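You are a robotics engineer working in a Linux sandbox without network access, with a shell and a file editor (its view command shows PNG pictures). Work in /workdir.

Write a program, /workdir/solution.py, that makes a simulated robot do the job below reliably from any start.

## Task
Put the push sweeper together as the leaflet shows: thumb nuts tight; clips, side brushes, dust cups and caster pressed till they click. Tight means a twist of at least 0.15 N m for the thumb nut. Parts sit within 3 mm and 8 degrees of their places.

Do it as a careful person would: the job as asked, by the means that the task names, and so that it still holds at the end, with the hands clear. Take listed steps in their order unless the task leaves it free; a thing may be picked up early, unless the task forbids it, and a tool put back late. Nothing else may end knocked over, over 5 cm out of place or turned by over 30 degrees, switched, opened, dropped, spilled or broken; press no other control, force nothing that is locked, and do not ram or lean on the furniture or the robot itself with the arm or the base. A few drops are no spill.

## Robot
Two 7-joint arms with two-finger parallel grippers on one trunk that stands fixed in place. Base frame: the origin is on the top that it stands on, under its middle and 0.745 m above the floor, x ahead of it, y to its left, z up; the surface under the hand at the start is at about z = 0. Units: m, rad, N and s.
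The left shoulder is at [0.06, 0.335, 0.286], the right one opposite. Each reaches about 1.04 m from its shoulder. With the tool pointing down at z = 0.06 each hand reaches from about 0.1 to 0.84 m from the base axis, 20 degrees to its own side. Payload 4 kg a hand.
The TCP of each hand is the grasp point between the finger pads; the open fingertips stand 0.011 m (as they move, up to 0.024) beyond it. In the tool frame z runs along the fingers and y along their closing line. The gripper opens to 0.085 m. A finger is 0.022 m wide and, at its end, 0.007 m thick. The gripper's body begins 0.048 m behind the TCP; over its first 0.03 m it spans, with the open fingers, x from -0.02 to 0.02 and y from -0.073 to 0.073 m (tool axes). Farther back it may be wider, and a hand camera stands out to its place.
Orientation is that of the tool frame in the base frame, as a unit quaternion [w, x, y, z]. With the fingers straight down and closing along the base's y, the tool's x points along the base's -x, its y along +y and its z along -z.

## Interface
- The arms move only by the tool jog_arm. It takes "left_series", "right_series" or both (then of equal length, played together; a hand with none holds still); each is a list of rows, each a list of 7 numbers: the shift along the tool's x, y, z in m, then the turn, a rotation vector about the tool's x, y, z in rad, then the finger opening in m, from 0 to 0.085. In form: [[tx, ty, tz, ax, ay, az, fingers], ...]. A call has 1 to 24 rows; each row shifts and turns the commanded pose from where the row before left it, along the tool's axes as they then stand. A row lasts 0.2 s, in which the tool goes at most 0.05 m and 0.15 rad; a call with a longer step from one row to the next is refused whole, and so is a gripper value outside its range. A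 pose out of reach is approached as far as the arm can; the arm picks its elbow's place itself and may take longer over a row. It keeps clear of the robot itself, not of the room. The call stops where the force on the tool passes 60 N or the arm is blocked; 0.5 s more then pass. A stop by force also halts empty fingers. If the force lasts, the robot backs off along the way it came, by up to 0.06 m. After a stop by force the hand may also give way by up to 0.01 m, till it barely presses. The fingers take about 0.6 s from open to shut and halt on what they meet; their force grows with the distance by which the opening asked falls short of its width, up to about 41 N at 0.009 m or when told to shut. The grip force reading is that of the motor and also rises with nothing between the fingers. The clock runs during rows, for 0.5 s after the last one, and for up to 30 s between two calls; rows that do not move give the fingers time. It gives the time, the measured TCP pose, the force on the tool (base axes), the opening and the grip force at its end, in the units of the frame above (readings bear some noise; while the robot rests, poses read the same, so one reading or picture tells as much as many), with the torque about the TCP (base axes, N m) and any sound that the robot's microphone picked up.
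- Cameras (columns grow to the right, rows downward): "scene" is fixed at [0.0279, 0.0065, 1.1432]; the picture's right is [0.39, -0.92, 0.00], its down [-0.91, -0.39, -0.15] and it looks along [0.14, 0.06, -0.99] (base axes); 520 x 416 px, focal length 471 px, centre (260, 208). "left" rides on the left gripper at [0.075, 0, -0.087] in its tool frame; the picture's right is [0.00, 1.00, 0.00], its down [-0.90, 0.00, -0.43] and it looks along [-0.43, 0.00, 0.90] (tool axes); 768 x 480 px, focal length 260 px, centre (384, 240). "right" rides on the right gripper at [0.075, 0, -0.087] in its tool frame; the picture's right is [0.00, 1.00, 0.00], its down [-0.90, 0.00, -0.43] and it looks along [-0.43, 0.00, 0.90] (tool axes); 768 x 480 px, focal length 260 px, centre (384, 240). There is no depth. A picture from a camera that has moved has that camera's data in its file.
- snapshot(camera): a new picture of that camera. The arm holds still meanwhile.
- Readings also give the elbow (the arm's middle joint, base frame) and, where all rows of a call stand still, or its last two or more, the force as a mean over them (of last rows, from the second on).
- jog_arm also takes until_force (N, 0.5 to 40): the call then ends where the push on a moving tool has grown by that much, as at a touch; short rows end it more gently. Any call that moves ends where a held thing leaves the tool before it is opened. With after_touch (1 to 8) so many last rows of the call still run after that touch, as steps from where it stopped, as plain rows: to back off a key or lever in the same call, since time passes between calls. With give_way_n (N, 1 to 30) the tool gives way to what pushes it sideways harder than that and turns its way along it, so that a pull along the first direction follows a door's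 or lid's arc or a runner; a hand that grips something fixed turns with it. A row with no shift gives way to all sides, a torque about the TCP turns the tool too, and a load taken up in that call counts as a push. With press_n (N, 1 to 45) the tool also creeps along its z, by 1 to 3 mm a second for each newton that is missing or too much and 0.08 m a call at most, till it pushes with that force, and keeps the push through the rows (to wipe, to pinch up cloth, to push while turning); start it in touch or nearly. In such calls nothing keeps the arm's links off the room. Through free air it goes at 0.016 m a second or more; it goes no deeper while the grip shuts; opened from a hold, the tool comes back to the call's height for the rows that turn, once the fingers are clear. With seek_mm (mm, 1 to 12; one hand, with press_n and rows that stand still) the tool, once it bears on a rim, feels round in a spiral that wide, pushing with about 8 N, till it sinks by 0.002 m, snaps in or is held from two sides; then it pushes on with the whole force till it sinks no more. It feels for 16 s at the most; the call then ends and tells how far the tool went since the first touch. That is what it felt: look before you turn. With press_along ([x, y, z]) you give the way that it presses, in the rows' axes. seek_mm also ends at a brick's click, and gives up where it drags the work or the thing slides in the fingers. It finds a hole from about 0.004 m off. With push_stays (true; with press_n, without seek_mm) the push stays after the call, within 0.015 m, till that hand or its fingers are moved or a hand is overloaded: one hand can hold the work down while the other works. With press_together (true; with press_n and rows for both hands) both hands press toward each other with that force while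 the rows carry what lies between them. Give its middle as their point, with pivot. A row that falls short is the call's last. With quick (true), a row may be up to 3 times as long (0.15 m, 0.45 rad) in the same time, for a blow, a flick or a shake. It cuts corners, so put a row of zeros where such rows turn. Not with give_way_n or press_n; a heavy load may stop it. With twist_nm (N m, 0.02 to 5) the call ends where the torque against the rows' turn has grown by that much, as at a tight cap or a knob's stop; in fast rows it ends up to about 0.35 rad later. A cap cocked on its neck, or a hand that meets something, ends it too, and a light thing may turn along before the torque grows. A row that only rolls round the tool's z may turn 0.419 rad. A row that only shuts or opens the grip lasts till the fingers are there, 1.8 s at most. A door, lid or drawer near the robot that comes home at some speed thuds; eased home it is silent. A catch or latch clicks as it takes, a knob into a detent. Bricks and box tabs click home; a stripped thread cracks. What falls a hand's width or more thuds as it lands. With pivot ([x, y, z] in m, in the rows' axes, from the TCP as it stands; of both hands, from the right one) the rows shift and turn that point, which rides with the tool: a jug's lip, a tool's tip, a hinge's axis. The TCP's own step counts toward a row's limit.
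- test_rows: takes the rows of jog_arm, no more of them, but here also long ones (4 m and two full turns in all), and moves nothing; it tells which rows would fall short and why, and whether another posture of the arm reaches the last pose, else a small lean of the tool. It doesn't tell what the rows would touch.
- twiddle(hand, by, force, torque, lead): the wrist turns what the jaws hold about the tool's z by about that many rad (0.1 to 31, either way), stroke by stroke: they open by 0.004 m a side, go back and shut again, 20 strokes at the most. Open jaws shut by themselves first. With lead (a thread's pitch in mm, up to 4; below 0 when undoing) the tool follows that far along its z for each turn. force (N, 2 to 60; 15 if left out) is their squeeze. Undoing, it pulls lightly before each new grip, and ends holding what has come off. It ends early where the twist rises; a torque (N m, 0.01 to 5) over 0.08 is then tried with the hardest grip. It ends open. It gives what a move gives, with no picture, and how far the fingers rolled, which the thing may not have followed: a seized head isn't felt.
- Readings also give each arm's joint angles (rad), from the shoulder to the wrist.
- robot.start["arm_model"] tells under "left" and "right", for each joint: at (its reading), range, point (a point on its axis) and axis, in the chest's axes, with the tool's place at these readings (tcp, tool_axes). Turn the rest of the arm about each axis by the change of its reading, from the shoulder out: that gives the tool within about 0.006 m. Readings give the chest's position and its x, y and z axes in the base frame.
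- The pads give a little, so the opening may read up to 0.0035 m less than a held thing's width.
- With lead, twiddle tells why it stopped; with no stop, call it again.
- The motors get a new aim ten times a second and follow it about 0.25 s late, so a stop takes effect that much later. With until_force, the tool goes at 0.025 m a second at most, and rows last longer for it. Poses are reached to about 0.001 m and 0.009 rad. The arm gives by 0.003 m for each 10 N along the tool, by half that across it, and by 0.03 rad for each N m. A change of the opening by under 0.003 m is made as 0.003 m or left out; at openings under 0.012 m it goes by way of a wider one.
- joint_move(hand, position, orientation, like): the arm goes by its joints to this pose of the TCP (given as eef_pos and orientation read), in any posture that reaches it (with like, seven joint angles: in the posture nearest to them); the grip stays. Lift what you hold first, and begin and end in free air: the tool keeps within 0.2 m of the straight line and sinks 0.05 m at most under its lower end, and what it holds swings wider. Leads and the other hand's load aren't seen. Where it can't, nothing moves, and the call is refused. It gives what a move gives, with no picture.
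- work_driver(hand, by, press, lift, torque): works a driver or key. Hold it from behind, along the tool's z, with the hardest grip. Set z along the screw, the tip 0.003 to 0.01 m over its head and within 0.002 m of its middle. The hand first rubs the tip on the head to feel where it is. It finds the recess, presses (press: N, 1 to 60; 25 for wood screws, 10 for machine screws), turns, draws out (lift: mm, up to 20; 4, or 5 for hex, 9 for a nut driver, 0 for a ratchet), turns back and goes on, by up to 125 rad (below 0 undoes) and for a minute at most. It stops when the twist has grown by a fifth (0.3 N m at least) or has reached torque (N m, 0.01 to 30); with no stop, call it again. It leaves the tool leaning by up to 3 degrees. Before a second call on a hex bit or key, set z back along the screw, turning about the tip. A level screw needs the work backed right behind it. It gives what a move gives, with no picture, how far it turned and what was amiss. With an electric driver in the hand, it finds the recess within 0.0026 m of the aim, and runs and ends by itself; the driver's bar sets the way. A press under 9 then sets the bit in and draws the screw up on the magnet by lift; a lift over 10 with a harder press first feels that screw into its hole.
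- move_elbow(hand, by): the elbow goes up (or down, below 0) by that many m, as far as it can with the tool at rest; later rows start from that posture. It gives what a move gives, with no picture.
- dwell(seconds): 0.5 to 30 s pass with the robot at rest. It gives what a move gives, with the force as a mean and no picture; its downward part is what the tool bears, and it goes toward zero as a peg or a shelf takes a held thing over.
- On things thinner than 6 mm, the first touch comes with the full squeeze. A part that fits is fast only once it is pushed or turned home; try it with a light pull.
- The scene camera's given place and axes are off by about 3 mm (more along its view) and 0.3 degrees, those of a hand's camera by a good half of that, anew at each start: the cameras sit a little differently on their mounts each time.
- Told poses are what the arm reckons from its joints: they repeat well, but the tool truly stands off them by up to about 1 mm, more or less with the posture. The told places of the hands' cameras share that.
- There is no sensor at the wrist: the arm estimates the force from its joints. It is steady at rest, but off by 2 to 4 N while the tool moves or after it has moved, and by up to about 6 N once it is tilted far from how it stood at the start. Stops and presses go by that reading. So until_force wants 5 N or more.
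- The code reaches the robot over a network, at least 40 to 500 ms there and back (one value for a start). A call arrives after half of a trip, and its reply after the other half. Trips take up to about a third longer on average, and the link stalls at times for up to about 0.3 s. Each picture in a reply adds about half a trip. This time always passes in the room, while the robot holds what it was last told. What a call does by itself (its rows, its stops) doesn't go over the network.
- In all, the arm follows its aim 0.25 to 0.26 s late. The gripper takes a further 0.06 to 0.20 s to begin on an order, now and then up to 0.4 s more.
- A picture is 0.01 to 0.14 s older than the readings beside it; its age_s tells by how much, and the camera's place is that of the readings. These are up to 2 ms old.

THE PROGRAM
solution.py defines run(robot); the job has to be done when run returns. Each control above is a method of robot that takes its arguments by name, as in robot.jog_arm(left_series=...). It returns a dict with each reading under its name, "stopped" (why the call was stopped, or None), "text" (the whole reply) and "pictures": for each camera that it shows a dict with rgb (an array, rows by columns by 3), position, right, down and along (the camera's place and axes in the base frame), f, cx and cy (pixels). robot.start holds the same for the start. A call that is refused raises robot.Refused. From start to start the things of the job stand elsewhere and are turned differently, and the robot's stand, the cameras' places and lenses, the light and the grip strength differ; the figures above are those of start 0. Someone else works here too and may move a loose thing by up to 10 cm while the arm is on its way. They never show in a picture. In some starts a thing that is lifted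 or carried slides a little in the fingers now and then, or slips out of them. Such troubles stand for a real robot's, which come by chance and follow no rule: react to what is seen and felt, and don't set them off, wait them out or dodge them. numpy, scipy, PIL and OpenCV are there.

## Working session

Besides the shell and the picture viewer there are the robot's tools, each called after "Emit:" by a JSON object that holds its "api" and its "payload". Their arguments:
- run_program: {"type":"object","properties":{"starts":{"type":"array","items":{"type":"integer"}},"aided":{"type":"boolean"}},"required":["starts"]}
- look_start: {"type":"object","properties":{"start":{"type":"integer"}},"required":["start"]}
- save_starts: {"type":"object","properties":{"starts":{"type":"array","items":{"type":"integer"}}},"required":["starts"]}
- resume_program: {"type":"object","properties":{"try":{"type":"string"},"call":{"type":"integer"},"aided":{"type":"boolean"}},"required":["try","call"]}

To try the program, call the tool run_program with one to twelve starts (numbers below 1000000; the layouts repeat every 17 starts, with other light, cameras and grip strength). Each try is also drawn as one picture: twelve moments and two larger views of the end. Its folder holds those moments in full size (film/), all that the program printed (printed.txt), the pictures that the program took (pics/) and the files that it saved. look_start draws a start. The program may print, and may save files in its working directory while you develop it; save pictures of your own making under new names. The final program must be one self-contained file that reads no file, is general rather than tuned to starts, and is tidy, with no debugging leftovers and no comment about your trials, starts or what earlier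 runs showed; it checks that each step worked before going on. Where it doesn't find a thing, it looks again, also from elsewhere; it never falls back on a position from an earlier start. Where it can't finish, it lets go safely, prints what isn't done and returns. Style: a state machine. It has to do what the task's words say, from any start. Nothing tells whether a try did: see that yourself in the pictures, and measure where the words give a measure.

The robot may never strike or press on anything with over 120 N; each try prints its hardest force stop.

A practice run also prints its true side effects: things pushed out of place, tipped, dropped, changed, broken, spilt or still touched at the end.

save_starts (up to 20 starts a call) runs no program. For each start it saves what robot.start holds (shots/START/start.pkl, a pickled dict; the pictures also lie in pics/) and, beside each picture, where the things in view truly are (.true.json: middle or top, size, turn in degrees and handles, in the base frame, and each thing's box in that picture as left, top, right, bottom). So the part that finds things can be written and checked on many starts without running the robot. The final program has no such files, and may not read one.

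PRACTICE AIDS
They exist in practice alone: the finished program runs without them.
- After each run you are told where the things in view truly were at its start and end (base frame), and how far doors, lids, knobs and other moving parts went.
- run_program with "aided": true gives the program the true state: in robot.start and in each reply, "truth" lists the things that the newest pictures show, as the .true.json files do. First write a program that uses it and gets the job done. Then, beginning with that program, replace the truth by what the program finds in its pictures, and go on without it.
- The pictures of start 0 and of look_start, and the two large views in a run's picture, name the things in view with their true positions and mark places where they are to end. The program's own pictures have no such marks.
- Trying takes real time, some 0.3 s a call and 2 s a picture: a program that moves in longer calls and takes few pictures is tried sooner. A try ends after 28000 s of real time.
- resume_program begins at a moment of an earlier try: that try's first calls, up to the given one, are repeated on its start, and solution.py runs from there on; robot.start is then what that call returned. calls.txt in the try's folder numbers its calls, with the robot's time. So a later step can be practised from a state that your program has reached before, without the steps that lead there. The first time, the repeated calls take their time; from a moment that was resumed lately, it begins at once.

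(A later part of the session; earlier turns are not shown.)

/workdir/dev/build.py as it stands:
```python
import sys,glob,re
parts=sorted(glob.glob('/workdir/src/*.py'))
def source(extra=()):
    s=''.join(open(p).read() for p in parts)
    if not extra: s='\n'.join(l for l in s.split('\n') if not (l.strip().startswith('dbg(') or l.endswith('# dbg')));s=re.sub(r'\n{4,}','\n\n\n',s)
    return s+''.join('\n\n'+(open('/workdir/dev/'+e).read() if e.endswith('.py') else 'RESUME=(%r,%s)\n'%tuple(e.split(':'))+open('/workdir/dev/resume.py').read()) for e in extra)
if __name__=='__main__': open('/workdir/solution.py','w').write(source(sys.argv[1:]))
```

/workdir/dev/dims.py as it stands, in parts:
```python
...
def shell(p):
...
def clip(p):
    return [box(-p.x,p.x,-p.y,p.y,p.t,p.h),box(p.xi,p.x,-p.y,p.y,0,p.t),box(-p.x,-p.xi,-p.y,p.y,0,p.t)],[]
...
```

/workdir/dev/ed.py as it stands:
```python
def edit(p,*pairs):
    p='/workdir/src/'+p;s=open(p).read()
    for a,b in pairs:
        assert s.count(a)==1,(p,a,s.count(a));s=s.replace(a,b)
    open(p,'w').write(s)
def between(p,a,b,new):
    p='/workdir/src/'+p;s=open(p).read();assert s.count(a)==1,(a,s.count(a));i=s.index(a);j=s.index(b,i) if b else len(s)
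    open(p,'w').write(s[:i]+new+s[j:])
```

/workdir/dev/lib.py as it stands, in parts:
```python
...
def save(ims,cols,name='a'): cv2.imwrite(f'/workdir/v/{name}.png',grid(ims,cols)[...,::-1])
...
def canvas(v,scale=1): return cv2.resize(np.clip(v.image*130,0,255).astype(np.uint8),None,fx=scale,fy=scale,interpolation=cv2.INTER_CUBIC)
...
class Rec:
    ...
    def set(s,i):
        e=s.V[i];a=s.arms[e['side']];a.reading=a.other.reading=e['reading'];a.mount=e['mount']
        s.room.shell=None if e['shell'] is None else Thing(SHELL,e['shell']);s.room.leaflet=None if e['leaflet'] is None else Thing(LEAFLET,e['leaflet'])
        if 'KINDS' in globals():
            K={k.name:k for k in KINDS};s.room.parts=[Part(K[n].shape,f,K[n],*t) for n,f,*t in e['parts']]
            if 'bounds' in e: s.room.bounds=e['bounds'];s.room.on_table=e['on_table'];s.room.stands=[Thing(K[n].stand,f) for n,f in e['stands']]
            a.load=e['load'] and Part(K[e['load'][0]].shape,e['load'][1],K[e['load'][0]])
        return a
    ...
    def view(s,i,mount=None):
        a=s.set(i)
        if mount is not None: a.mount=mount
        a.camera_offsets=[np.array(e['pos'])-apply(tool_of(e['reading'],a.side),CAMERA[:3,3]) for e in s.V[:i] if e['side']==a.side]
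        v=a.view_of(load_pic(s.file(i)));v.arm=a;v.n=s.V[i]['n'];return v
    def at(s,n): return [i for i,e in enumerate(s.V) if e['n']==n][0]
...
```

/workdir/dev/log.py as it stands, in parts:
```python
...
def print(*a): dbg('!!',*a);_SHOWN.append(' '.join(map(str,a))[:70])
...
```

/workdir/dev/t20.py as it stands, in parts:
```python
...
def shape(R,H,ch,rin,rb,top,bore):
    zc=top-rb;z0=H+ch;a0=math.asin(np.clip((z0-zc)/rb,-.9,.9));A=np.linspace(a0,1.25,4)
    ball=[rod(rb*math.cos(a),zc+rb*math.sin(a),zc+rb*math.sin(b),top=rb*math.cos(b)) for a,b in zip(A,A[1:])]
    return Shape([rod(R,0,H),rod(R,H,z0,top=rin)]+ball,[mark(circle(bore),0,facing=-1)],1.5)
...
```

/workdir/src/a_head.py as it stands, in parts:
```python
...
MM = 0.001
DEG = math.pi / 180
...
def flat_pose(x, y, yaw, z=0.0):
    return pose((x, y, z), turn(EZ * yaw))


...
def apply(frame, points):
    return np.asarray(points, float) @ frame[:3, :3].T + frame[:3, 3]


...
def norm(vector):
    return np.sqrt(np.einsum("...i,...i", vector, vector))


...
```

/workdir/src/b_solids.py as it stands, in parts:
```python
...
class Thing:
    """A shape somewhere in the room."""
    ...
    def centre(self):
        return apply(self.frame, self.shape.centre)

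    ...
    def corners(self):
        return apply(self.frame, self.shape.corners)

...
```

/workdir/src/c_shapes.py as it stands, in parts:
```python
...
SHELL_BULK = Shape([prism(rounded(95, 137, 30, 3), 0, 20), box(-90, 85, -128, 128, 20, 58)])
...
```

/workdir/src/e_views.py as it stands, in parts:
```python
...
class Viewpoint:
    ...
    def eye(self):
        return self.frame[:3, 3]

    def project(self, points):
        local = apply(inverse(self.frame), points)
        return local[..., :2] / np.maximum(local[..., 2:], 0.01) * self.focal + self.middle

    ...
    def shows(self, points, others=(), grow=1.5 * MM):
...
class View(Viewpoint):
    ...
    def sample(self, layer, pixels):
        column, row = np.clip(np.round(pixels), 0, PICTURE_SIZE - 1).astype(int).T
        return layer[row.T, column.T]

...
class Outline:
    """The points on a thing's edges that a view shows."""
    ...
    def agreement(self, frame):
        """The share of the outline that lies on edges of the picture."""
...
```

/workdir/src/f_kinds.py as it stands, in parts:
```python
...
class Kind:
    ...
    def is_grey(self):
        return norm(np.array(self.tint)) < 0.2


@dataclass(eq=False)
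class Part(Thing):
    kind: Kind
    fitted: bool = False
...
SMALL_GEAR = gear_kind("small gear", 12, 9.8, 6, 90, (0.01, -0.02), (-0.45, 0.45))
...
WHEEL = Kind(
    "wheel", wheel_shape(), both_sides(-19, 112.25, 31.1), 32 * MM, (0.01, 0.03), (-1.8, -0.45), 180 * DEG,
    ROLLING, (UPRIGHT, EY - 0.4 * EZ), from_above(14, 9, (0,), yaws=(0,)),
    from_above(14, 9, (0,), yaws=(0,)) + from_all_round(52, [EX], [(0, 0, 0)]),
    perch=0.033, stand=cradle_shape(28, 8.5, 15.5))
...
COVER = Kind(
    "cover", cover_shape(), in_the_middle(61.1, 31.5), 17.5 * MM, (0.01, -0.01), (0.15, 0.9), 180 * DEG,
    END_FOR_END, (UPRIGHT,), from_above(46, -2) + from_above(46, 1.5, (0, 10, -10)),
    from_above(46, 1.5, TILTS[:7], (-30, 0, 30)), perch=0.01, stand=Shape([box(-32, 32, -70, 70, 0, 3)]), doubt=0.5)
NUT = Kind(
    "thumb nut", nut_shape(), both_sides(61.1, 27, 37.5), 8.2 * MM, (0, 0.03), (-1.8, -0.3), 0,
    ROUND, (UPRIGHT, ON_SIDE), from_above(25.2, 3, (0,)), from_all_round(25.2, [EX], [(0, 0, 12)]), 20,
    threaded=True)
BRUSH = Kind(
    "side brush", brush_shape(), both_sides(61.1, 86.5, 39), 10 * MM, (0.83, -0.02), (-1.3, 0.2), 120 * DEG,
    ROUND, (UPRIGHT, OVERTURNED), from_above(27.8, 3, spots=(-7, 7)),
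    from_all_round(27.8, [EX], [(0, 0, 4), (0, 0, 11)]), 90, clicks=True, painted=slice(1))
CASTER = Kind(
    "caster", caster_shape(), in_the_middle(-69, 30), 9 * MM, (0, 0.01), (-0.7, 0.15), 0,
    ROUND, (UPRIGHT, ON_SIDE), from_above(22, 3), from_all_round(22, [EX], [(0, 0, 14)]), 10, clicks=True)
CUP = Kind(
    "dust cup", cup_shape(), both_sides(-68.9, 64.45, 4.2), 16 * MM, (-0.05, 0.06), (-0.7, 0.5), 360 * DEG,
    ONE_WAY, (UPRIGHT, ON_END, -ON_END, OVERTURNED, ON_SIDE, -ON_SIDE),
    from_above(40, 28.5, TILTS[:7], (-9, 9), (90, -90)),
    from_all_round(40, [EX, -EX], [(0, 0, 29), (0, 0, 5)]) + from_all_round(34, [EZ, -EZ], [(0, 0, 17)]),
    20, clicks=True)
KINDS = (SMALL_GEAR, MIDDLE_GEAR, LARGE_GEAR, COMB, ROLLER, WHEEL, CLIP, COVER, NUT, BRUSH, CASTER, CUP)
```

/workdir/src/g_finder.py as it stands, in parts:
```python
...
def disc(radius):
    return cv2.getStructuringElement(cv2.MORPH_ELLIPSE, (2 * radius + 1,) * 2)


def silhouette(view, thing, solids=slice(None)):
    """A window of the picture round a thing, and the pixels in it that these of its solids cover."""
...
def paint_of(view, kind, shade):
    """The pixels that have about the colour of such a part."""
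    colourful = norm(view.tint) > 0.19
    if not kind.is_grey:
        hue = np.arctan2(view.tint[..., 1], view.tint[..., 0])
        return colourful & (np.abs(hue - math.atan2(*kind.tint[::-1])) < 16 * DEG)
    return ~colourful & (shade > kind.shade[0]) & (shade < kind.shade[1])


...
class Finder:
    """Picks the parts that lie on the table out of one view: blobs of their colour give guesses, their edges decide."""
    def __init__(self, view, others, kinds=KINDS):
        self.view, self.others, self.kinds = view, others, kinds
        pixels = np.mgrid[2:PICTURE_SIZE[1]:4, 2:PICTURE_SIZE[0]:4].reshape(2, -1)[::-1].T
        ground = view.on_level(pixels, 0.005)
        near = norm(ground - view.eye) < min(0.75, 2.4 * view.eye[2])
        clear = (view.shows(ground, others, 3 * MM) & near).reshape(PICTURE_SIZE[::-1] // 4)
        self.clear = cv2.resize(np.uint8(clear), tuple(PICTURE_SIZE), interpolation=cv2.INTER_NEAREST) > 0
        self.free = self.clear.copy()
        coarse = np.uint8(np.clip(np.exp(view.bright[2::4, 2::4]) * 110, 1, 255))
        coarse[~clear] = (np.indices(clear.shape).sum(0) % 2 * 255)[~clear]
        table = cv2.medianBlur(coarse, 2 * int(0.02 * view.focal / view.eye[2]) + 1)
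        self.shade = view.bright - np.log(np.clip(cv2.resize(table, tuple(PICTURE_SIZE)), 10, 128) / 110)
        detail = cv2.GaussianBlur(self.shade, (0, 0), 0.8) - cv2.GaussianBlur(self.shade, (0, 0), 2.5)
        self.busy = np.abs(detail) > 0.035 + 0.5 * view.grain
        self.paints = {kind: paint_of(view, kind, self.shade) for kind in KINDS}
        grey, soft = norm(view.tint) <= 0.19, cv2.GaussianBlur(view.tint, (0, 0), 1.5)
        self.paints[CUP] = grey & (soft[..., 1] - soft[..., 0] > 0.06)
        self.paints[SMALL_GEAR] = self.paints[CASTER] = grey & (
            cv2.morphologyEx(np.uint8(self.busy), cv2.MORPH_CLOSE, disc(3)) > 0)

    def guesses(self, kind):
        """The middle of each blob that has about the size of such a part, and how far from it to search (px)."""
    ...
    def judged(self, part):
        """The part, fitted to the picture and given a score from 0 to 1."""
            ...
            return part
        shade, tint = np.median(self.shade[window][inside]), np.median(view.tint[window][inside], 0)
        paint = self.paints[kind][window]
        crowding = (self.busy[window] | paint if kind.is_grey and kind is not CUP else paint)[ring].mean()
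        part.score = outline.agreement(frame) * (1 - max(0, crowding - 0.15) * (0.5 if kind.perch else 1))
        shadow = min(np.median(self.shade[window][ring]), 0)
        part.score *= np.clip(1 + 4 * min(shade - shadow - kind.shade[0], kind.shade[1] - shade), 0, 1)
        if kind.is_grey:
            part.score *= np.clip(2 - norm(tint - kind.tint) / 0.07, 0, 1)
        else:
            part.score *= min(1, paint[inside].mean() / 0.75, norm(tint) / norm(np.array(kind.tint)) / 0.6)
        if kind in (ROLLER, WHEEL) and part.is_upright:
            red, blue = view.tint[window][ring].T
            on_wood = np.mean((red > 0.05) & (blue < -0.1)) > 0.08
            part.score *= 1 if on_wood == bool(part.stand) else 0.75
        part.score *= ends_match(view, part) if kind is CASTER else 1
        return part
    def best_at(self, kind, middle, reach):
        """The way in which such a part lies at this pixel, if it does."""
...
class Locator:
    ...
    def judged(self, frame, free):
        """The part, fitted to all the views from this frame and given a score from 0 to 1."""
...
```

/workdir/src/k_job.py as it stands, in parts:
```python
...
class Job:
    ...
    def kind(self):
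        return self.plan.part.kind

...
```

View /workdir/v/a.png

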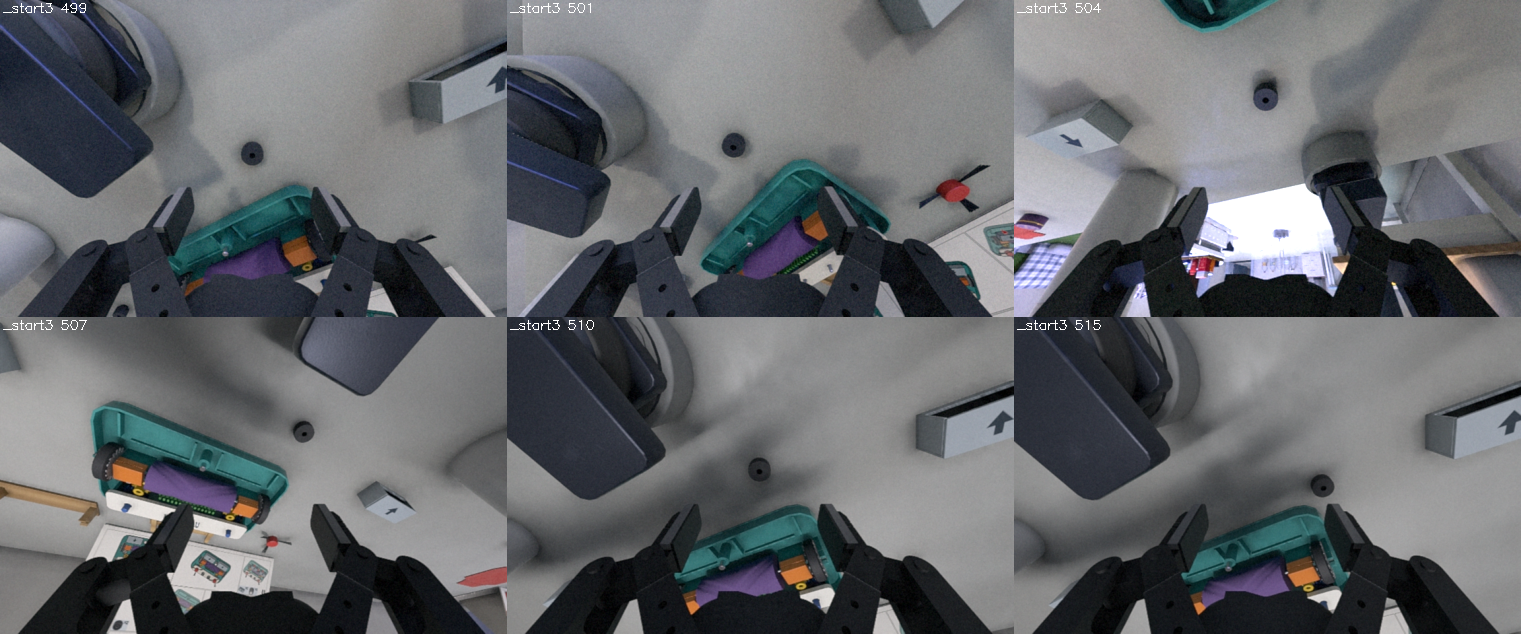

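```bash
cd /workdir/dev; cat > t37.py <<'EOF'
from lib import *
r=Rec('015_start3')
for n in (499,510,515):
    v=r.view(r.at(n));room=r.room
    F=Finder(v,[Thing(SHELL_BULK,room.shell.frame)],[NUT,BRUSH,CASTER,CUP])
    gs=F.guesses(NUT);print(n,[(g[0].round(),g[1]) for g in gs])
    for g in gs:
        p=F.best_at(NUT,*g)
        if norm(p.centre[:2]-(0.16,0.07))<0.07:
            o=Outline(v,p,F.others,400);window,whole=silhouette(v,p)
            inside=(cv2.erode(silhouette(v,p)[1],disc(1))>0)&F.clear[window]
            print('  ',p.centre,round(p.score,2),'agree',round(o.agreement(p.frame),2),o.share,'shade',np.median(F.shade[window][inside]),'tint',np.median(v.tint[window][inside],0),p.frame[2,:3])
    k=Part(NUT.shape,flat_pose(0.139,0.052,0),NUT);p=F.judged(k);o=Outline(v,p,F.others,400);window,whole=silhouette(v,p)
    inside=(cv2.erode(silhouette(v,p)[1],disc(1))>0)&F.clear[window]
    print(' known',p.centre,p.score,o.agreement(p.frame),o.share,inside.sum(),np.median(F.shade[window][inside]),np.median(v.tint[window][inside],0))
EOF
python t37.py; cat ../src/e_views.py | sed -n 1,215p
```

```text
499 [(array([269., 149.]), 11), (array([383., 233.]), 10), (array([434., 281.]), 9), (array([354., 317.]), 8)]
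   [0.139 0.052 0.008] 0.09 agree 0.61 1.0 shade -1.2659197747092041 tint [-0.074  0.136] [ 0. -0.  1.]
   [0.208 0.055 0.008] 0.0 agree 0.23 0.6724137931034483 shade -0.3958454457093557 tint [-0.052  0.008] [ 0. -0.  1.]
 known [0.139 0.052 0.008] 0.09375662373149003 0.6077863326464492 1.0 1012 -1.2659197747092041 [-0.074  0.136]
510 [(array([655., 162.]), 11), (array([ 62., 352.]), 7), (array([278., 160.]), 11), (array([212., 301.]), 8), (array([747., 159.]), 11)]
 known [0.139 0.052 0.008] 0.313765589386025 0.725941899579669 1.0 1010 -1.1335638485674229 [-0.028  0.05 ]
515 [(array([660., 162.]), 11), (array([ 62., 351.]), 8), (array([276., 158.]), 11), (array([215., 300.]), 9), (array([752., 159.]), 11)]
 known [0.139 0.052 0.008] 0.006981118929927397 0.03838968925107394 1.0 1045 -0.0975833393365983 [-0.011  0.015]


# ---------------------------------------------------------------- pictures, and fitting shapes to them

SWEEP_REACH = 30


class Viewpoint:
    """A hand camera's place, with the things that block its sight."""

    def __init__(self, frame, blockers):
        self.frame, self.blockers = frame, blockers
        self.focal, self.middle = FOCAL, PICTURE_SIZE / 2 - 0.5

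    @property
    def eye(self):
        return self.frame[:3, 3]

    def project(self, points):
        local = apply(inverse(self.frame), points)
        return local[..., :2] / np.maximum(local[..., 2:], 0.01) * self.focal + self.middle

    def on_level(self, pixels, level):
        """Where the rays through these pixels meet a level plane."""
        rays = np.insert((pixels - self.middle) / self.focal, 2, 1, -1) @ self.frame[:3, :3].T
        return self.eye + rays * (level - self.eye[2]) / np.minimum(rays[..., 2:], -0.05)

    def shows(self, points, others=(), grow=1.5 * MM):
        pixels = self.project(points)
        ahead = (points - self.eye) @ self.frame[:3, 2] > 0.02
        result = ahead & ((pixels > 3) & (pixels < PICTURE_SIZE - 4)).all(1)
        for things, margin in ((self.blockers, grow), (others, -0.1 * MM)):
            for thing in things:
                result[result] = ~thing.hides(self.eye, points[result], margin)
        return result


class View(Viewpoint):
    """A picture, with its colours taken relative to the grey of the table."""

    def __init__(self, picture, mount, blockers):
        axes = Rotation.from_matrix(np.c_[picture["right"], picture["down"], picture["along"]]).as_matrix()
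        self.told = pose(picture["position"], axes)
        super().__init__(self.told @ mount, blockers)
        self.focal, self.middle = picture["f"], np.array([picture["cx"], picture["cy"]]) - 0.5
        image = cv2.GaussianBlur(picture["rgb"].astype(np.float32), (0, 0), 0.6)
        self.image = image / self.grey_of(image)
        soft = np.log(cv2.GaussianBlur(self.image, (0, 0), 1) + 0.15)
        self.tint = soft[..., [0, 2]] - soft[..., [1]]
        self.bright = np.log(cv2.GaussianBlur(self.image.mean(2), (0, 0), 0.7) + 0.02)
        self.light = 0.4 + 0.6 * cv2.GaussianBlur(self.image.mean(2), (0, 0), 6)
        self.grain = np.median(norm(np.diff(self.image[:240], axis=1)))
        self.edge_maps = None

    @staticmethod
    def grey_of(image):
        pixels = cv2.resize(image, None, fx=0.125, fy=0.125, interpolation=cv2.INTER_AREA).reshape(-1, 3) + 1
        pixels = pixels[pixels.sum(1) > 0.5 * np.percentile(pixels.sum(1), 80)]
        grey = np.ones(3, np.float32)
        for spread in (0.35, 0.2, 0.12):
            tint = np.ptp(np.log(pixels / grey), axis=1)
            grey = np.median(pixels[tint <= max(spread, np.percentile(tint, 10))], 0)
        return grey

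    def sample(self, layer, pixels):
        column, row = np.clip(np.round(pixels), 0, PICTURE_SIZE - 1).astype(int).T
        return layer[row.T, column.T]

    def strength(self, slope, light):
        """0 for a change of colour that may be grain, up to 1 for a clear edge."""
        return np.clip((slope - 1.2 * self.grain) / (0.11 * light), 0, 1)

    def edges_across(self, pixels, normals, reach):
        """Steps along each pixel's normal, and at each step: the strength of an edge there and its finer offset."""
        steps = np.arange(-reach - 1, reach + 1.01, 0.5)
        profile = 0
        for aside in (-1, 0, 1):
            line = (pixels + aside * normals[:, ::-1] * (1, -1))[:, None] + normals[:, None] * steps[:, None]
            profile = profile + cv2.remap(self.image, line.astype(np.float32), None, cv2.INTER_LINEAR,
                                          borderMode=cv2.BORDER_REPLICATE) / 3
        slope = norm(profile[:, 2:] - profile[:, :-2])
        strength = self.strength(slope, self.sample(self.light, pixels)[:, None])[:, 1:-1]
        before, here, after = slope[:, :-2], slope[:, 1:-1], slope[:, 2:]
        finer = np.clip(0.25 * (before - after) / np.minimum(before - 2 * here + after, -1e-6), -0.5, 0.5)
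        return steps[2:-2], strength * ((here > before) & (here >= after)), finer

    def nearest_edges(self, pixels, normals, reach):
        """How far along its normal each pixel has to go to an edge, and that edge's strength."""
        steps, strength, finer = self.edges_across(pixels, normals, reach)
        best = np.arange(len(pixels)), np.argmax(strength * np.exp(-1.4 * (steps / reach) ** 2), 1)
        return steps[best[1]] + finer[best], strength[best]

    def edges_facing(self):
        """Maps of the edges' strength, one for each of eight directions of their normal."""
        if self.edge_maps is None:
            right, down = (cv2.Sobel(self.image, -1, *order, scale=1 / 8) for order in ((1, 0), (0, 1)))
            slopes = [norm(right * math.cos(a) + down * math.sin(a)) for a in np.arange(8) * math.pi / 8]
            maps = [self.strength(slopes[k] - slopes[k - 4], 2 * self.light) for k in range(8)]
            self.edge_maps = np.array([np.pad(cv2.GaussianBlur(np.float32(m), (0, 0), 0.7), SWEEP_REACH) for m in maps])
        return self.edge_maps


class Outline:
    """The points on a thing's edges that a view shows."""

    def __init__(self, view, thing, others=(), most=2500):
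        self.view, shape = view, thing.shape
        facing = shape.in_sight(apply(inverse(thing.frame), view.eye))
        facing = facing[::1 + len(facing) // most]
        chosen = facing[view.shows(apply(thing.frame, shape.points[facing]), others)]
        self.share = len(chosen) / max(len(facing), 1)
        self.points, self.steps = shape.points[chosen], shape.tangents[chosen] * shape.lengths[chosen, None]

    def __len__(self):
        return len(self.points)

    def drawn(self, frame):
        """Pixels, normals and the lengths of edge (px) that they stand for."""
        pixels = self.view.project(apply(frame, self.points))
        along = (self.view.project(apply(frame, self.points + 0.1 * self.steps)) - pixels) * 10
        return pixels, unit(along)[:, ::-1] * (1, -1), np.minimum(norm(along), 4)

    def rates(self, frame, normals, about):
        """How fast the points move along their normals (px), for shifts and for turns about a point."""
        points = apply(frame, self.points)
        local = apply(inverse(self.view.frame), points)
        pull = np.c_[normals, -np.sum(normals * local[:, :2], 1) / local[:, 2]] * self.view.focal / local[:, 2:]
        pull = pull @ self.view.frame[:3, :3].T
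        return np.c_[pull, np.cross(points - about, pull)]

    def misfit(self, frame, reach, about):
        """Gaps to the picture's edges (px), their weights and their rates."""
        pixels, normals, lengths = self.drawn(frame)
        gaps, strength = self.view.nearest_edges(pixels, normals, reach)
        return gaps, strength * lengths / 3, self.rates(frame, normals, about)

    def search(self, thing, spans, axes=np.eye(3)):
        """Tries a whole grid of small shifts and turns, within spans along and about these axes."""
        if len(self) < 8:
            return thing.frame
        basis = np.kron(np.eye(2), axes)
        pixels, normals, lengths = self.drawn(thing.frame)
        rates = self.rates(thing.frame, normals, thing.centre) @ basis
        counts = np.minimum(np.round(spans * np.sqrt(np.mean(rates ** 2, 0)) / 0.7), 10).astype(int)
        moves = np.stack(np.meshgrid(*[np.arange(-n, n + 1) / max(n, 1) for n in counts]), -1).reshape(-1, 6)
        some = slice(None, None, 1 + len(self) // 500)
        offsets = np.float32(rates[some] * spans) @ np.float32(moves.T)
        reach = int(min(np.abs(offsets).max(), 40)) + 2
        strength = np.float32(self.view.edges_across(pixels[some], normals[some], reach)[1])
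        strength = cv2.GaussianBlur(strength, (9, 1), 1.8)
        steps = np.clip(np.round(2 * (offsets + reach)).astype(np.int32), 0, 4 * reach)
        scores = lengths[some] @ np.take_along_axis(strength, steps, 1) * (1 - 0.04 * np.sum(moves ** 2, 1))
        return nudged(thing.frame, basis @ (moves[scores.argmax()] * spans), thing.centre)

    def slid(self, frame, shifts):
        """Roughly how well the outline lies on edges, for each of these shifts over the picture (whole px)."""
        maps, (pixels, normals, lengths) = self.view.edges_facing(), self.drawn(frame)
        strides = np.array([1, maps.shape[2]])
        facing = np.round(np.arctan2(normals[:, 1], normals[:, 0]) * 8 / math.pi).astype(int) % 8
        spots = (np.clip(np.round(pixels).astype(int), 0, PICTURE_SIZE - 1) + SWEEP_REACH) @ strides + facing * maps[0].size
        return np.float32(lengths / lengths.sum()) @ maps.take(spots[:, None] + np.clip(shifts, -SWEEP_REACH, SWEEP_REACH) @ strides)

    def agreement(self, frame):
        """The share of the outline that lies on edges of the picture."""
        if len(self) < 8:
            return 0.0
        pixels, normals, lengths = self.drawn(frame)
        gaps, strength = self.view.nearest_edges(pixels, normals, 2)
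        return float(lengths @ (strength * np.exp(-0.5 * (gaps / 0.8) ** 2)) / lengths.sum())


def robust_step(gaps, weights, rates, stiffness, so_far, scale):
    """The step that closes the gaps, disregarding odd ones, against springs that pull back to the first guess."""
    step = np.zeros(rates.shape[1])
    for _ in range(5):
        trust = weights / (1 + ((gaps - rates @ step) / scale) ** 2) ** 2
        step = np.linalg.solve(rates.T @ (rates * trust[:, None]) + np.diag(stiffness),
                               rates.T @ (trust * gaps) - stiffness * so_far)
    return step


def leeway(shifts_mm, turns_deg):
    return np.r_[np.multiply(shifts_mm, MM), np.multiply(turns_deg, DEG)] + 1e-7


ON_TABLE = leeway((20, 20, 0), (0, 0, 20))
UNCALIBRATED = leeway((20, 20, 4), (0.6, 0.6, 20))


def settle(outlines, thing, free, axes=np.eye(3), reaches=(4, 3, 2, 2)):
    """Moves a thing onto the edges in the views of its outlines, within a leeway along and about these axes."""
    frame, about = thing.frame, thing.centre
    basis, moved = np.kron(np.eye(2), axes), np.zeros(6)
    outlines = [outline for outline in outlines if len(outline) >= 8]
    for reach in reaches if outlines else ():
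        gaps, weights, rates = map(np.concatenate, zip(*(outline.misfit(frame, reach, about) for outline in outlines)))
        moved = moved + robust_step(gaps, weights, rates @ basis, free ** -2, moved, 0.3 * reach)
        frame = nudged(thing.frame, basis @ moved, about)
    return frame


def fit(view, thing, free=ON_TABLE, axes=np.eye(3), others=()):
    """A thing's frame, fitted to the picture, and how well it agrees with it."""
    outline = Outline(view, thing, others)
    frame = settle([outline], thing, free, axes)
    return frame, outline.agreement(frame)


def refit(view, thing, spans, free, axes=np.eye(3), others=()):
    """Like fit, for a thing that may be off by as much as the spans."""
    outline = Outline(view, thing, others)
    starts = thing, thing.at(outline.search(thing, spans, axes))
    frames = [settle([outline], start, free, axes, (3, 2, 2, 2)) for start in starts]
    return max(((frame, outline.agreement(frame)) for frame in frames), key=lambda result: result[1])
```

```bash
cd /workdir/dev; cat > t38.py <<'EOF'
from lib import *
import lib;lib.dbg=lambda *a:None
# features of true grey parts in logged views
rows=[]
for run in ['013_start1','013_start5','013_start7','014_start0','014_start4','015_start0','015_start2','015_start3','015_start5','012_start3','013_start2','014_start1']:
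    try: r=Rec(run)
    except Exception as e: print(run,e);continue
    for i in range(6,len(r.V)-1):
        r.set(i+1);parts=[p for p in r.room.loose if p.kind in(NUT,WHEEL,CASTER,SMALL_GEAR,CUP,COVER) and p.evidence>=0.8]
        e=r.V[i]
        if e['load'] or not any(norm(p.centre-e['pos'])<0.42 for p in parts) or (i%2 and not any(p.kind is NUT and norm(p.centre-e['pos'])<0.25 for p in parts)): continue
        try: v=r.view(i)
        except Exception: continue
        F=Finder(v,[Thing(SHELL_BULK,r.room.shell.frame)])
        for p in parts:
            if norm(p.centre-v.eye)<0.42 and v.shows(p.corners[::5],F.others).mean()>0.95 and v.sample(F.clear,v.project(p.centre)):
                q=F.judged(p);o=Outline(v,q,F.others,400);window,whole=silhouette(v,q)
                inside=(cv2.erode(silhouette(v,q)[1],disc(1))>0)&F.clear[window]
                if inside.sum()<30: continue
                g=[norm(m-v.project(q.centre)) for m,_ in F.guesses(p.kind)]
                rows.append((run,v.n,p.kind.name,q.seen_from,q.score,o.agreement(q.frame),np.median(F.shade[window][inside]),*np.median(v.tint[window][inside],0),min(g+[999])/(260/q.seen_from)*1000,q.frame))
pickle.dump(rows,open('/workdir/v/greys.pkl','wb'))
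for k in (NUT,WHEEL,CASTER,SMALL_GEAR,CUP,COVER):
    R=[x for x in rows if x[2]==k.name and x[5]>0.3];A=np.array([x[3:10] for x in R]);print(k.name,len(R),'of',sum(x[2]==k.name for x in rows))
    for q in (2,10,50,90,98): print('  ',q,np.percentile(A,q,0))
    print('   score<0.4:',(A[:,1]<0.4).mean(),'no guess',(A[:,6]>12).mean())
EOF
time python t38.py
```

```text
thumb nut 111 of 116
   2 [ 0.147  0.042  0.464 -1.329 -0.072  0.009  0.301]
   10 [ 0.177  0.452  0.713 -1.22  -0.03   0.02   0.538]
   50 [ 0.24   0.775  0.8   -0.95  -0.005  0.037  1.75 ]
   90 [ 0.36   0.854  0.859 -0.686  0.004  0.106 26.062]
   98 [  0.412   0.914   0.917  -0.603   0.01    0.159 133.91 ]
   score<0.4: 0.08108108108108109 no guess 0.16216216216216217
wheel 12 of 12
   2 [ 0.178  0.259  0.37  -1.437 -0.025  0.003  4.229]
   10 [ 0.18   0.36   0.41  -1.433 -0.011  0.005  4.376]
   50 [ 0.208  0.461  0.545 -1.223  0.003  0.023  6.581]
   90 [ 0.325  0.637  0.762 -1.004  0.007  0.065 17.767]
   98 [ 0.336  0.704  0.827 -0.982  0.013  0.087 18.69 ]
   score<0.4: 0.4166666666666667 no guess 0.3333333333333333
caster 43 of 44
   2 [ 0.14   0.351  0.431 -0.535 -0.037  0.01   1.918]
   10 [ 0.211  0.414  0.477 -0.397 -0.03   0.021  3.856]
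   50 [ 0.311  0.57   0.625 -0.246 -0.014  0.029  7.55 ]
   90 [ 0.398  0.748  0.751 -0.121 -0.011  0.056 12.028]
   98 [ 0.41   0.782  0.847  0.024 -0.007  0.065 22.156]
   score<0.4: 0.09302325581395349 no guess 0.11627906976744186
small gear 21 of 21
   2 [ 0.189  0.339  0.341 -0.505 -0.008 -0.062  0.236]
   10 [ 0.199  0.47   0.471 -0.297  0.005 -0.05   0.347]
   50 [ 0.209  0.756  0.757 -0.114  0.009 -0.026  3.171]
   90 [ 0.379  0.851  0.851  0.217  0.019 -0.014  6.289]
   98 [0.392 0.854 0.854 0.363 0.029 0.006 8.266]
   score<0.4: 0.09523809523809523 no guess 0.0
dust cup 117 of 118
   2 [ 0.133  0.     0.373 -0.835 -0.084  0.02   1.283]
   10 [ 0.179  0.198  0.704 -0.335 -0.067  0.041  3.044]
   50 [ 0.241  0.796  0.806  0.151 -0.052  0.064 10.037]
   90 [ 0.36   0.882  0.884  0.323 -0.04   0.082 44.233]
   98 [  0.408   0.909   0.912   0.431  -0.03    0.099 736.44 ]
   score<0.4: 0.1452991452991453 no guess 0.4017094017094017
cover 18 of 18
   2 [ 0.168  0.497  0.581  0.245  0.002 -0.058  7.073]
   10 [ 0.208  0.681  0.724  0.365  0.009 -0.031 14.632]
   50 [ 0.275  0.794  0.838  0.474  0.016 -0.013 26.792]
   90 [ 0.343  0.958  0.96   0.606  0.022 -0.007 49.662]
   98 [ 0.378  0.969  0.971  0.712  0.023 -0.003 71.108]
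   score<0.4: 0.0 no guess 0.8888888888888888
real	0m53.948s
user	1m42.041s
sys	0m0.499s
```

```bash
cd /workdir/dev; cat > t39.py <<'EOF'
from lib import *
import lib;lib.dbg=lambda *a:None
rows=[x for x in pickle.load(open('/workdir/v/greys.pkl','rb')) if x[5]>0.3 and x[2] in sys.argv[1:]];recs={};K={k.name:k for k in KINDS};out=[];fp=[];t=time.time()
for x in rows:
    r=recs.get(x[0]) or Rec(x[0]);recs={x[0]:r};v=r.view(r.at(x[1]));k=K[x[2]]
    F=Finder(v,[Thing(SHELL_BULK,r.room.shell.frame)],[k]);c=apply(x[10],k.shape.centre)
    ps=[F.best_at(k,*g) for g in F.guesses(k)]
    s=max([p.score for p in ps if norm(p.centre-c)<0.006]+[0]);out.append(s)
    r.set(r.at(x[1])+1);others=[p for p in r.room.loose if p.is_sure]
    fp+=[(round(p.score,2),x[0],x[1],v.project(p.centre).round()) for p in ps if p.score>0.4 and all(norm(p.centre-o.centre)>0.04 for o in others)]
    if s<0.45: print('low',x[0],x[1],round(s,2),np.round(x[3:10],2),v.project(c).round())
out=np.array(out);print(len(out),'<.4',(out<0.4).sum(),'<.5',(out<0.5).sum(),'mean',out.mean().round(3),'fp',len(fp),sum(f[0]>0.5 for f in fp),sorted(fp,key=lambda f:-f[0])[:6],time.time()-t)
EOF
python t39.py 'thumb nut'
```

```text
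low 014_start0 141 0 [  0.2    0.77   0.8   -0.74  -0.01   0.05 134.36] [307. 185.]
low 014_start0 143 0 [  0.16   0.72   0.79  -0.71  -0.     0.05 115.32] [289. 215.]
low 014_start4 241 0.21 [ 0.28  0.21  0.69 -1.22 -0.08  0.12  2.36] [355. 341.]
low 014_start4 365 0 [ 0.24  0.64  0.76 -1.23 -0.02  0.07 81.07] [418. 300.]
low 014_start4 665 0.41 [ 0.28  0.41  0.46 -0.98 -0.03  0.02  6.3 ] [360. 367.]
low 015_start0 137 0 [  0.2    0.77   0.81  -0.76  -0.     0.05 132.11] [306. 182.]
low 015_start0 139 0 [  0.16   0.75   0.82  -0.72  -0.     0.05 116.76] [288. 213.]
low 015_start0 225 0 [ 0.19  0.68  0.78 -0.91 -0.    0.04 36.77] [285. 132.]
low 015_start0 227 0 [ 0.15  0.    0.77 -0.95 -0.03  0.21 15.59] [259. 152.]
low 015_start0 419 0.17 [ 0.2   0.31  0.76 -1.17 -0.04  0.13 12.27] [321.  85.]
low 015_start0 423 0.0 [ 0.28  0.    0.8  -1.05 -0.03  0.17  7.12] [505. 184.]
low 015_start0 425 0.03 [ 0.13  0.    0.77 -1.09 -0.05  0.27 16.65] [355.  55.]
low 015_start0 427 0.16 [ 0.1   0.33  0.7  -1.33 -0.04  0.11 16.27] [352. 142.]
low 015_start2 380 0 [ 0.19  0.56  0.79 -1.23  0.    0.03 22.03] [464. 118.]
low 015_start2 382 0 [  0.15   0.41   0.64  -1.26   0.     0.04 145.5 ] [491. 117.]
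low 015_start3 96 0.26 [ 0.22  0.26  0.73 -1.07 -0.08  0.11  6.61] [533. 178.]
low 015_start3 98 0.3 [ 0.19  0.3   0.78 -1.09 -0.08  0.11  7.61] [573. 193.]
low 015_start5 80 0 [ 0.22  0.64  0.75 -1.31  0.    0.03 23.83] [254. 246.]
low 014_start1 100 0 [ 0.22  0.84  0.9  -1.2   0.    0.   26.06] [315. 223.]
low 014_start1 112 0 [ 0.18  0.81  0.81 -1.02 -0.    0.02 59.71] [311. 215.]
low 014_start1 125 0 [  0.19   0.53   0.86  -1.06   0.     0.02 227.7 ] [392. 131.]
low 014_start1 131 0 [  0.4    0.77   0.77  -0.97  -0.     0.02 127.98] [341. 222.]
low 014_start1 137 0 [ 0.17  0.7   0.75 -0.89  0.    0.03 77.96] [316. 129.]
111 <.4 22 <.5 23 mean 0.638 fp 22 9 [(np.float64(0.63), '014_start4', 530, array([ 19., 121.])), (np.float64(0.6), '014_start0', 482, array([604., 301.])), (np.float64(0.57), '014_start0', 15, array([ 53., 289.])), (np.float64(0.57), '015_start3', 338, array([308., 400.])), (np.float64(0.56), '015_start2', 286, array([224., 271.])), (np.float64(0.54), '014_start1', 558, array([318., 317.]))] 26.176182746887207
```

```bash
cd /workdir/dev; cat > k.py <<'EOF'
from ed import *
edit('g_finder.py',
('''    colourful = norm(view.tint) > 0.19
    if not kind.is_grey:
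        hue = np.arctan2(view.tint[..., 1], view.tint[..., 0])
        return colourful & (np.abs(hue - math.atan2(*kind.tint[::-1])) < 16 * DEG)
    return ~colourful & (shade > kind.shade[0]) & (shade < kind.shade[1])
''','''    if not kind.is_grey:
        hue = np.arctan2(view.tint[..., 1], view.tint[..., 0])
        return (norm(view.tint) > 0.19) & (np.abs(hue - math.atan2(*kind.tint[::-1])) < 16 * DEG)
    return (norm(view.tint - np.multiply(kind.tint, kind.is_dark)) <= 0.19) & (shade > kind.shade[0]) & (shade < kind.shade[1])
'''),
('''        self.paints[CUP] = grey &''','''        for kind in (NUT, WHEEL):           # darker than the shadows round about
            width = int(np.clip(1.6 * kind.shape.radius * view.focal / view.eye[2], 10, 60))
            around = cv2.morphologyEx(self.shade, cv2.MORPH_CLOSE, np.ones((2 * width + 1,) * 2, np.uint8))
            self.paints[kind] &= self.shade < np.minimum(around, 0) - 0.35
        self.paints[CUP] = grey &'''),
('''norm(tint - kind.tint) / 0.07, 0, 1)''','''norm(tint - kind.tint) / (0.15 if kind.is_dark else 0.07), 0, 1)'''))
edit('f_kinds.py',
('''        return norm(np.array(self.tint)) < 0.2
''','''        return norm(np.array(self.tint)) < 0.2

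    @property
    def is_dark(self):
        return self.shade[1] < 0
'''),
('''8.2 * MM, (0, 0.03), (-1.8, -0.3)''','''8.2 * MM, (-0.02, 0.1), (-1.8, -0.3)'''),
('''32 * MM, (0.01, 0.03), (-1.8, -0.45)''','''32 * MM, (0, 0.06), (-1.8, -0.45)'''))
EOF
python k.py; python t39.py 'thumb nut'; python t39.py wheel
```

```text
low 014_start4 665 0 [ 0.28  0.41  0.46 -0.98 -0.03  0.02  6.3 ] [360. 367.]
low 015_start0 225 0 [ 0.19  0.68  0.78 -0.91 -0.    0.04 36.77] [285. 132.]
low 015_start0 425 0 [ 0.13  0.    0.77 -1.09 -0.05  0.27 16.65] [355.  55.]
low 015_start0 427 0.15 [ 0.1   0.33  0.7  -1.33 -0.04  0.11 16.27] [352. 142.]
low 015_start2 382 0 [  0.15   0.41   0.64  -1.26   0.     0.04 145.5 ] [491. 117.]
low 014_start1 112 0 [ 0.18  0.81  0.81 -1.02 -0.    0.02 59.71] [311. 215.]
111 <.4 6 <.5 6 mean 0.75 fp 36 16 [(np.float64(0.69), '014_start1', 566, array([162., 310.])), (np.float64(0.61), '014_start4', 701, array([752., 272.])), (np.float64(0.6), '014_start0', 15, array([ 53., 289.])), (np.float64(0.6), '014_start0', 482, array([604., 301.])), (np.float64(0.59), '015_start0', 15, array([ 56., 289.])), (np.float64(0.57), '015_start2', 286, array([224., 271.]))] 36.75870180130005
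low 014_start0 256 0.35 [ 0.26  0.23  0.36 -1.01  0.    0.02 18.82] [383. 361.]
low 014_start0 286 0.36 [ 0.18  0.36  0.42 -1.43  0.01  0.01  5.53] [462. 243.]
low 014_start4 489 0 [ 0.21  0.38  0.41 -1.1  -0.    0.04 13.65] [198.  70.]
low 015_start0 254 0 [ 0.27  0.37  0.54 -1.    0.    0.02 18.22] [382. 359.]
low 015_start0 284 0.37 [ 0.18  0.39  0.44 -1.43  0.01  0.    4.77] [462. 245.]
low 014_start1 169 0.41 [ 0.19  0.45  0.55 -1.44  0.01  0.02 12.18] [231. 117.]
low 014_start1 434 0.44 [ 0.21  0.49  0.57 -1.28  0.01  0.    6.93] [450. 225.]
12 <.4 5 <.5 8 mean 0.416 fp 2 0 [(np.float64(0.47), '014_start0', 286, array([382., 244.])), (np.float64(0.43), '015_start0', 284, array([384., 245.]))] 6.764692544937134
```

```bash
cd /workdir/dev; cp ../src/g_finder.py /tmp/g.py; sed -i 's/for kind in (NUT, WHEEL):           #/for kind in (NUT,):           #/' ../src/g_finder.py; python t39.py wheel; cp /tmp/g.py ../src/g_finder.py
cat > k.py <<'EOF'
from lib import *
ims=[]
for run,n,q in [('014_start1',566,(162,310)),('014_start4',701,(752,272)),('014_start0',15,(53,289)),('014_start0',482,(604,301)),('015_start2',286,(224,271)),('014_start4',665,(360,367)),('015_start0',225,(285,132)),('015_start0',425,(355,55)),('015_start2',382,(491,117)),('014_start1',112,(311,215)),('014_start0',286,(462,243)),('014_start4',489,(198,70))]:
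    r=Rec(run);v=r.view(r.at(n));im=np.pad(canvas(v),((60,60),(60,60),(0,0)));ims.append(cv2.resize(im[q[1]:q[1]+120,q[0]:q[0]+120],None,fx=2,fy=2,interpolation=cv2.INTER_CUBIC))
save(ims,6)
EOF
python k.py
```

```text
low 014_start0 256 0.35 [ 0.26  0.23  0.36 -1.01  0.    0.02 18.82] [383. 361.]
low 014_start0 286 0.36 [ 0.18  0.36  0.42 -1.43  0.01  0.01  5.53] [462. 243.]
low 014_start4 489 0 [ 0.21  0.38  0.41 -1.1  -0.    0.04 13.65] [198.  70.]
low 015_start0 254 0 [ 0.27  0.37  0.54 -1.    0.    0.02 18.22] [382. 359.]
low 015_start0 284 0.37 [ 0.18  0.39  0.44 -1.43  0.01  0.    4.77] [462. 245.]
low 014_start1 169 0.41 [ 0.19  0.45  0.55 -1.44  0.01  0.02 12.18] [231. 117.]
low 014_start1 434 0.44 [ 0.21  0.49  0.57 -1.28  0.01  0.    6.93] [450. 225.]
12 <.4 5 <.5 8 mean 0.416 fp 2 0 [(np.float64(0.47), '014_start0', 286, array([382., 244.])), (np.float64(0.43), '015_start0', 284, array([384., 245.]))] 6.345566987991333
```

View /workdir/v/a.png

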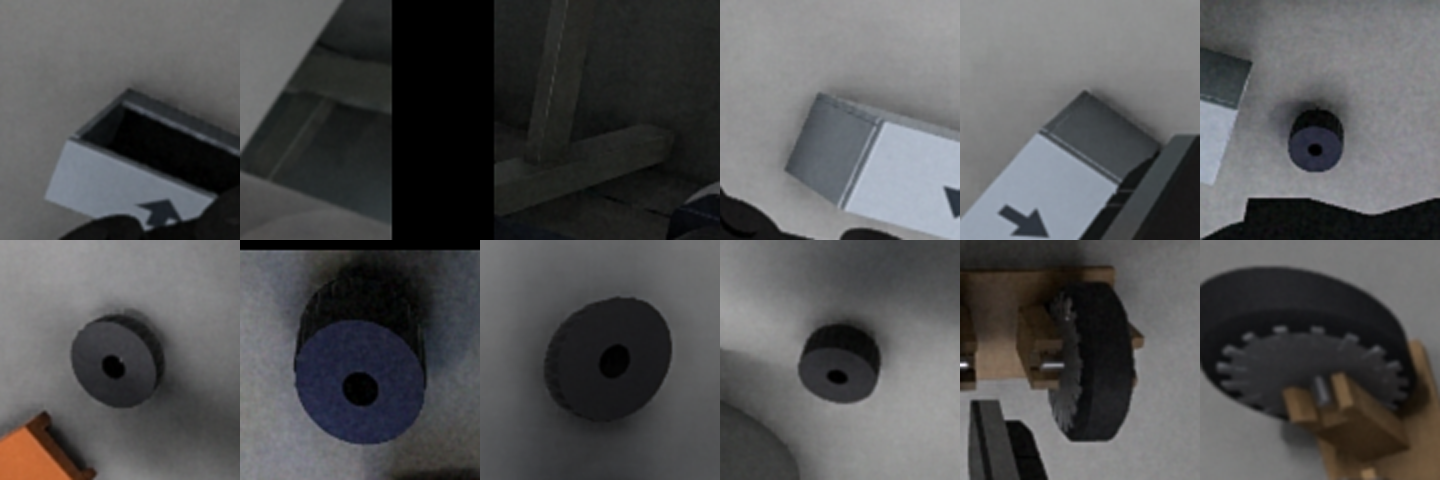

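```bash
cd /workdir/dev; cat > k.py <<'EOF'
from lib import *
ims=[]
for run,n,q in [('014_start4',665,(360,367)),('015_start0',225,(285,132)),('015_start0',425,(355,55)),('015_start2',382,(491,117)),('014_start1',112,(311,215))]:
    r=Rec(run);v=r.view(r.at(n));F=Finder(v,[Thing(SHELL_BULK,r.room.shell.frame)]);im=canvas(v);im[F.paints[NUT],0]=255;im[~F.clear,2]=200
    im=np.pad(im,((120,120),(120,120),(0,0)));ims.append(im[q[1]:q[1]+240,q[0]:q[0]+240])
    print([(g[0].round(),g[1]) for g in F.guesses(NUT)])
save(ims,6)
EOF
python k.py
```

```text
[(array([138., 113.]), 10), (array([356., 371.]), 8), (array([308., 343.]), 8), (array([125., 297.]), 8)]
[(array([312., 149.]), 11), (array([334., 380.]), 6), (array([409., 152.]), 11)]
[(array([391.,  72.]), 18), (array([ 88., 160.]), 12), (array([514., 150.]), 13)]
[(array([487., 158.]), 15), (array([398., 358.]), 10), (array([351., 381.]), 10)]
[(array([347., 324.]), 6), (array([531., 237.]), 10), (array([ 77., 171.]), 13), (array([228., 222.]), 11)]
```

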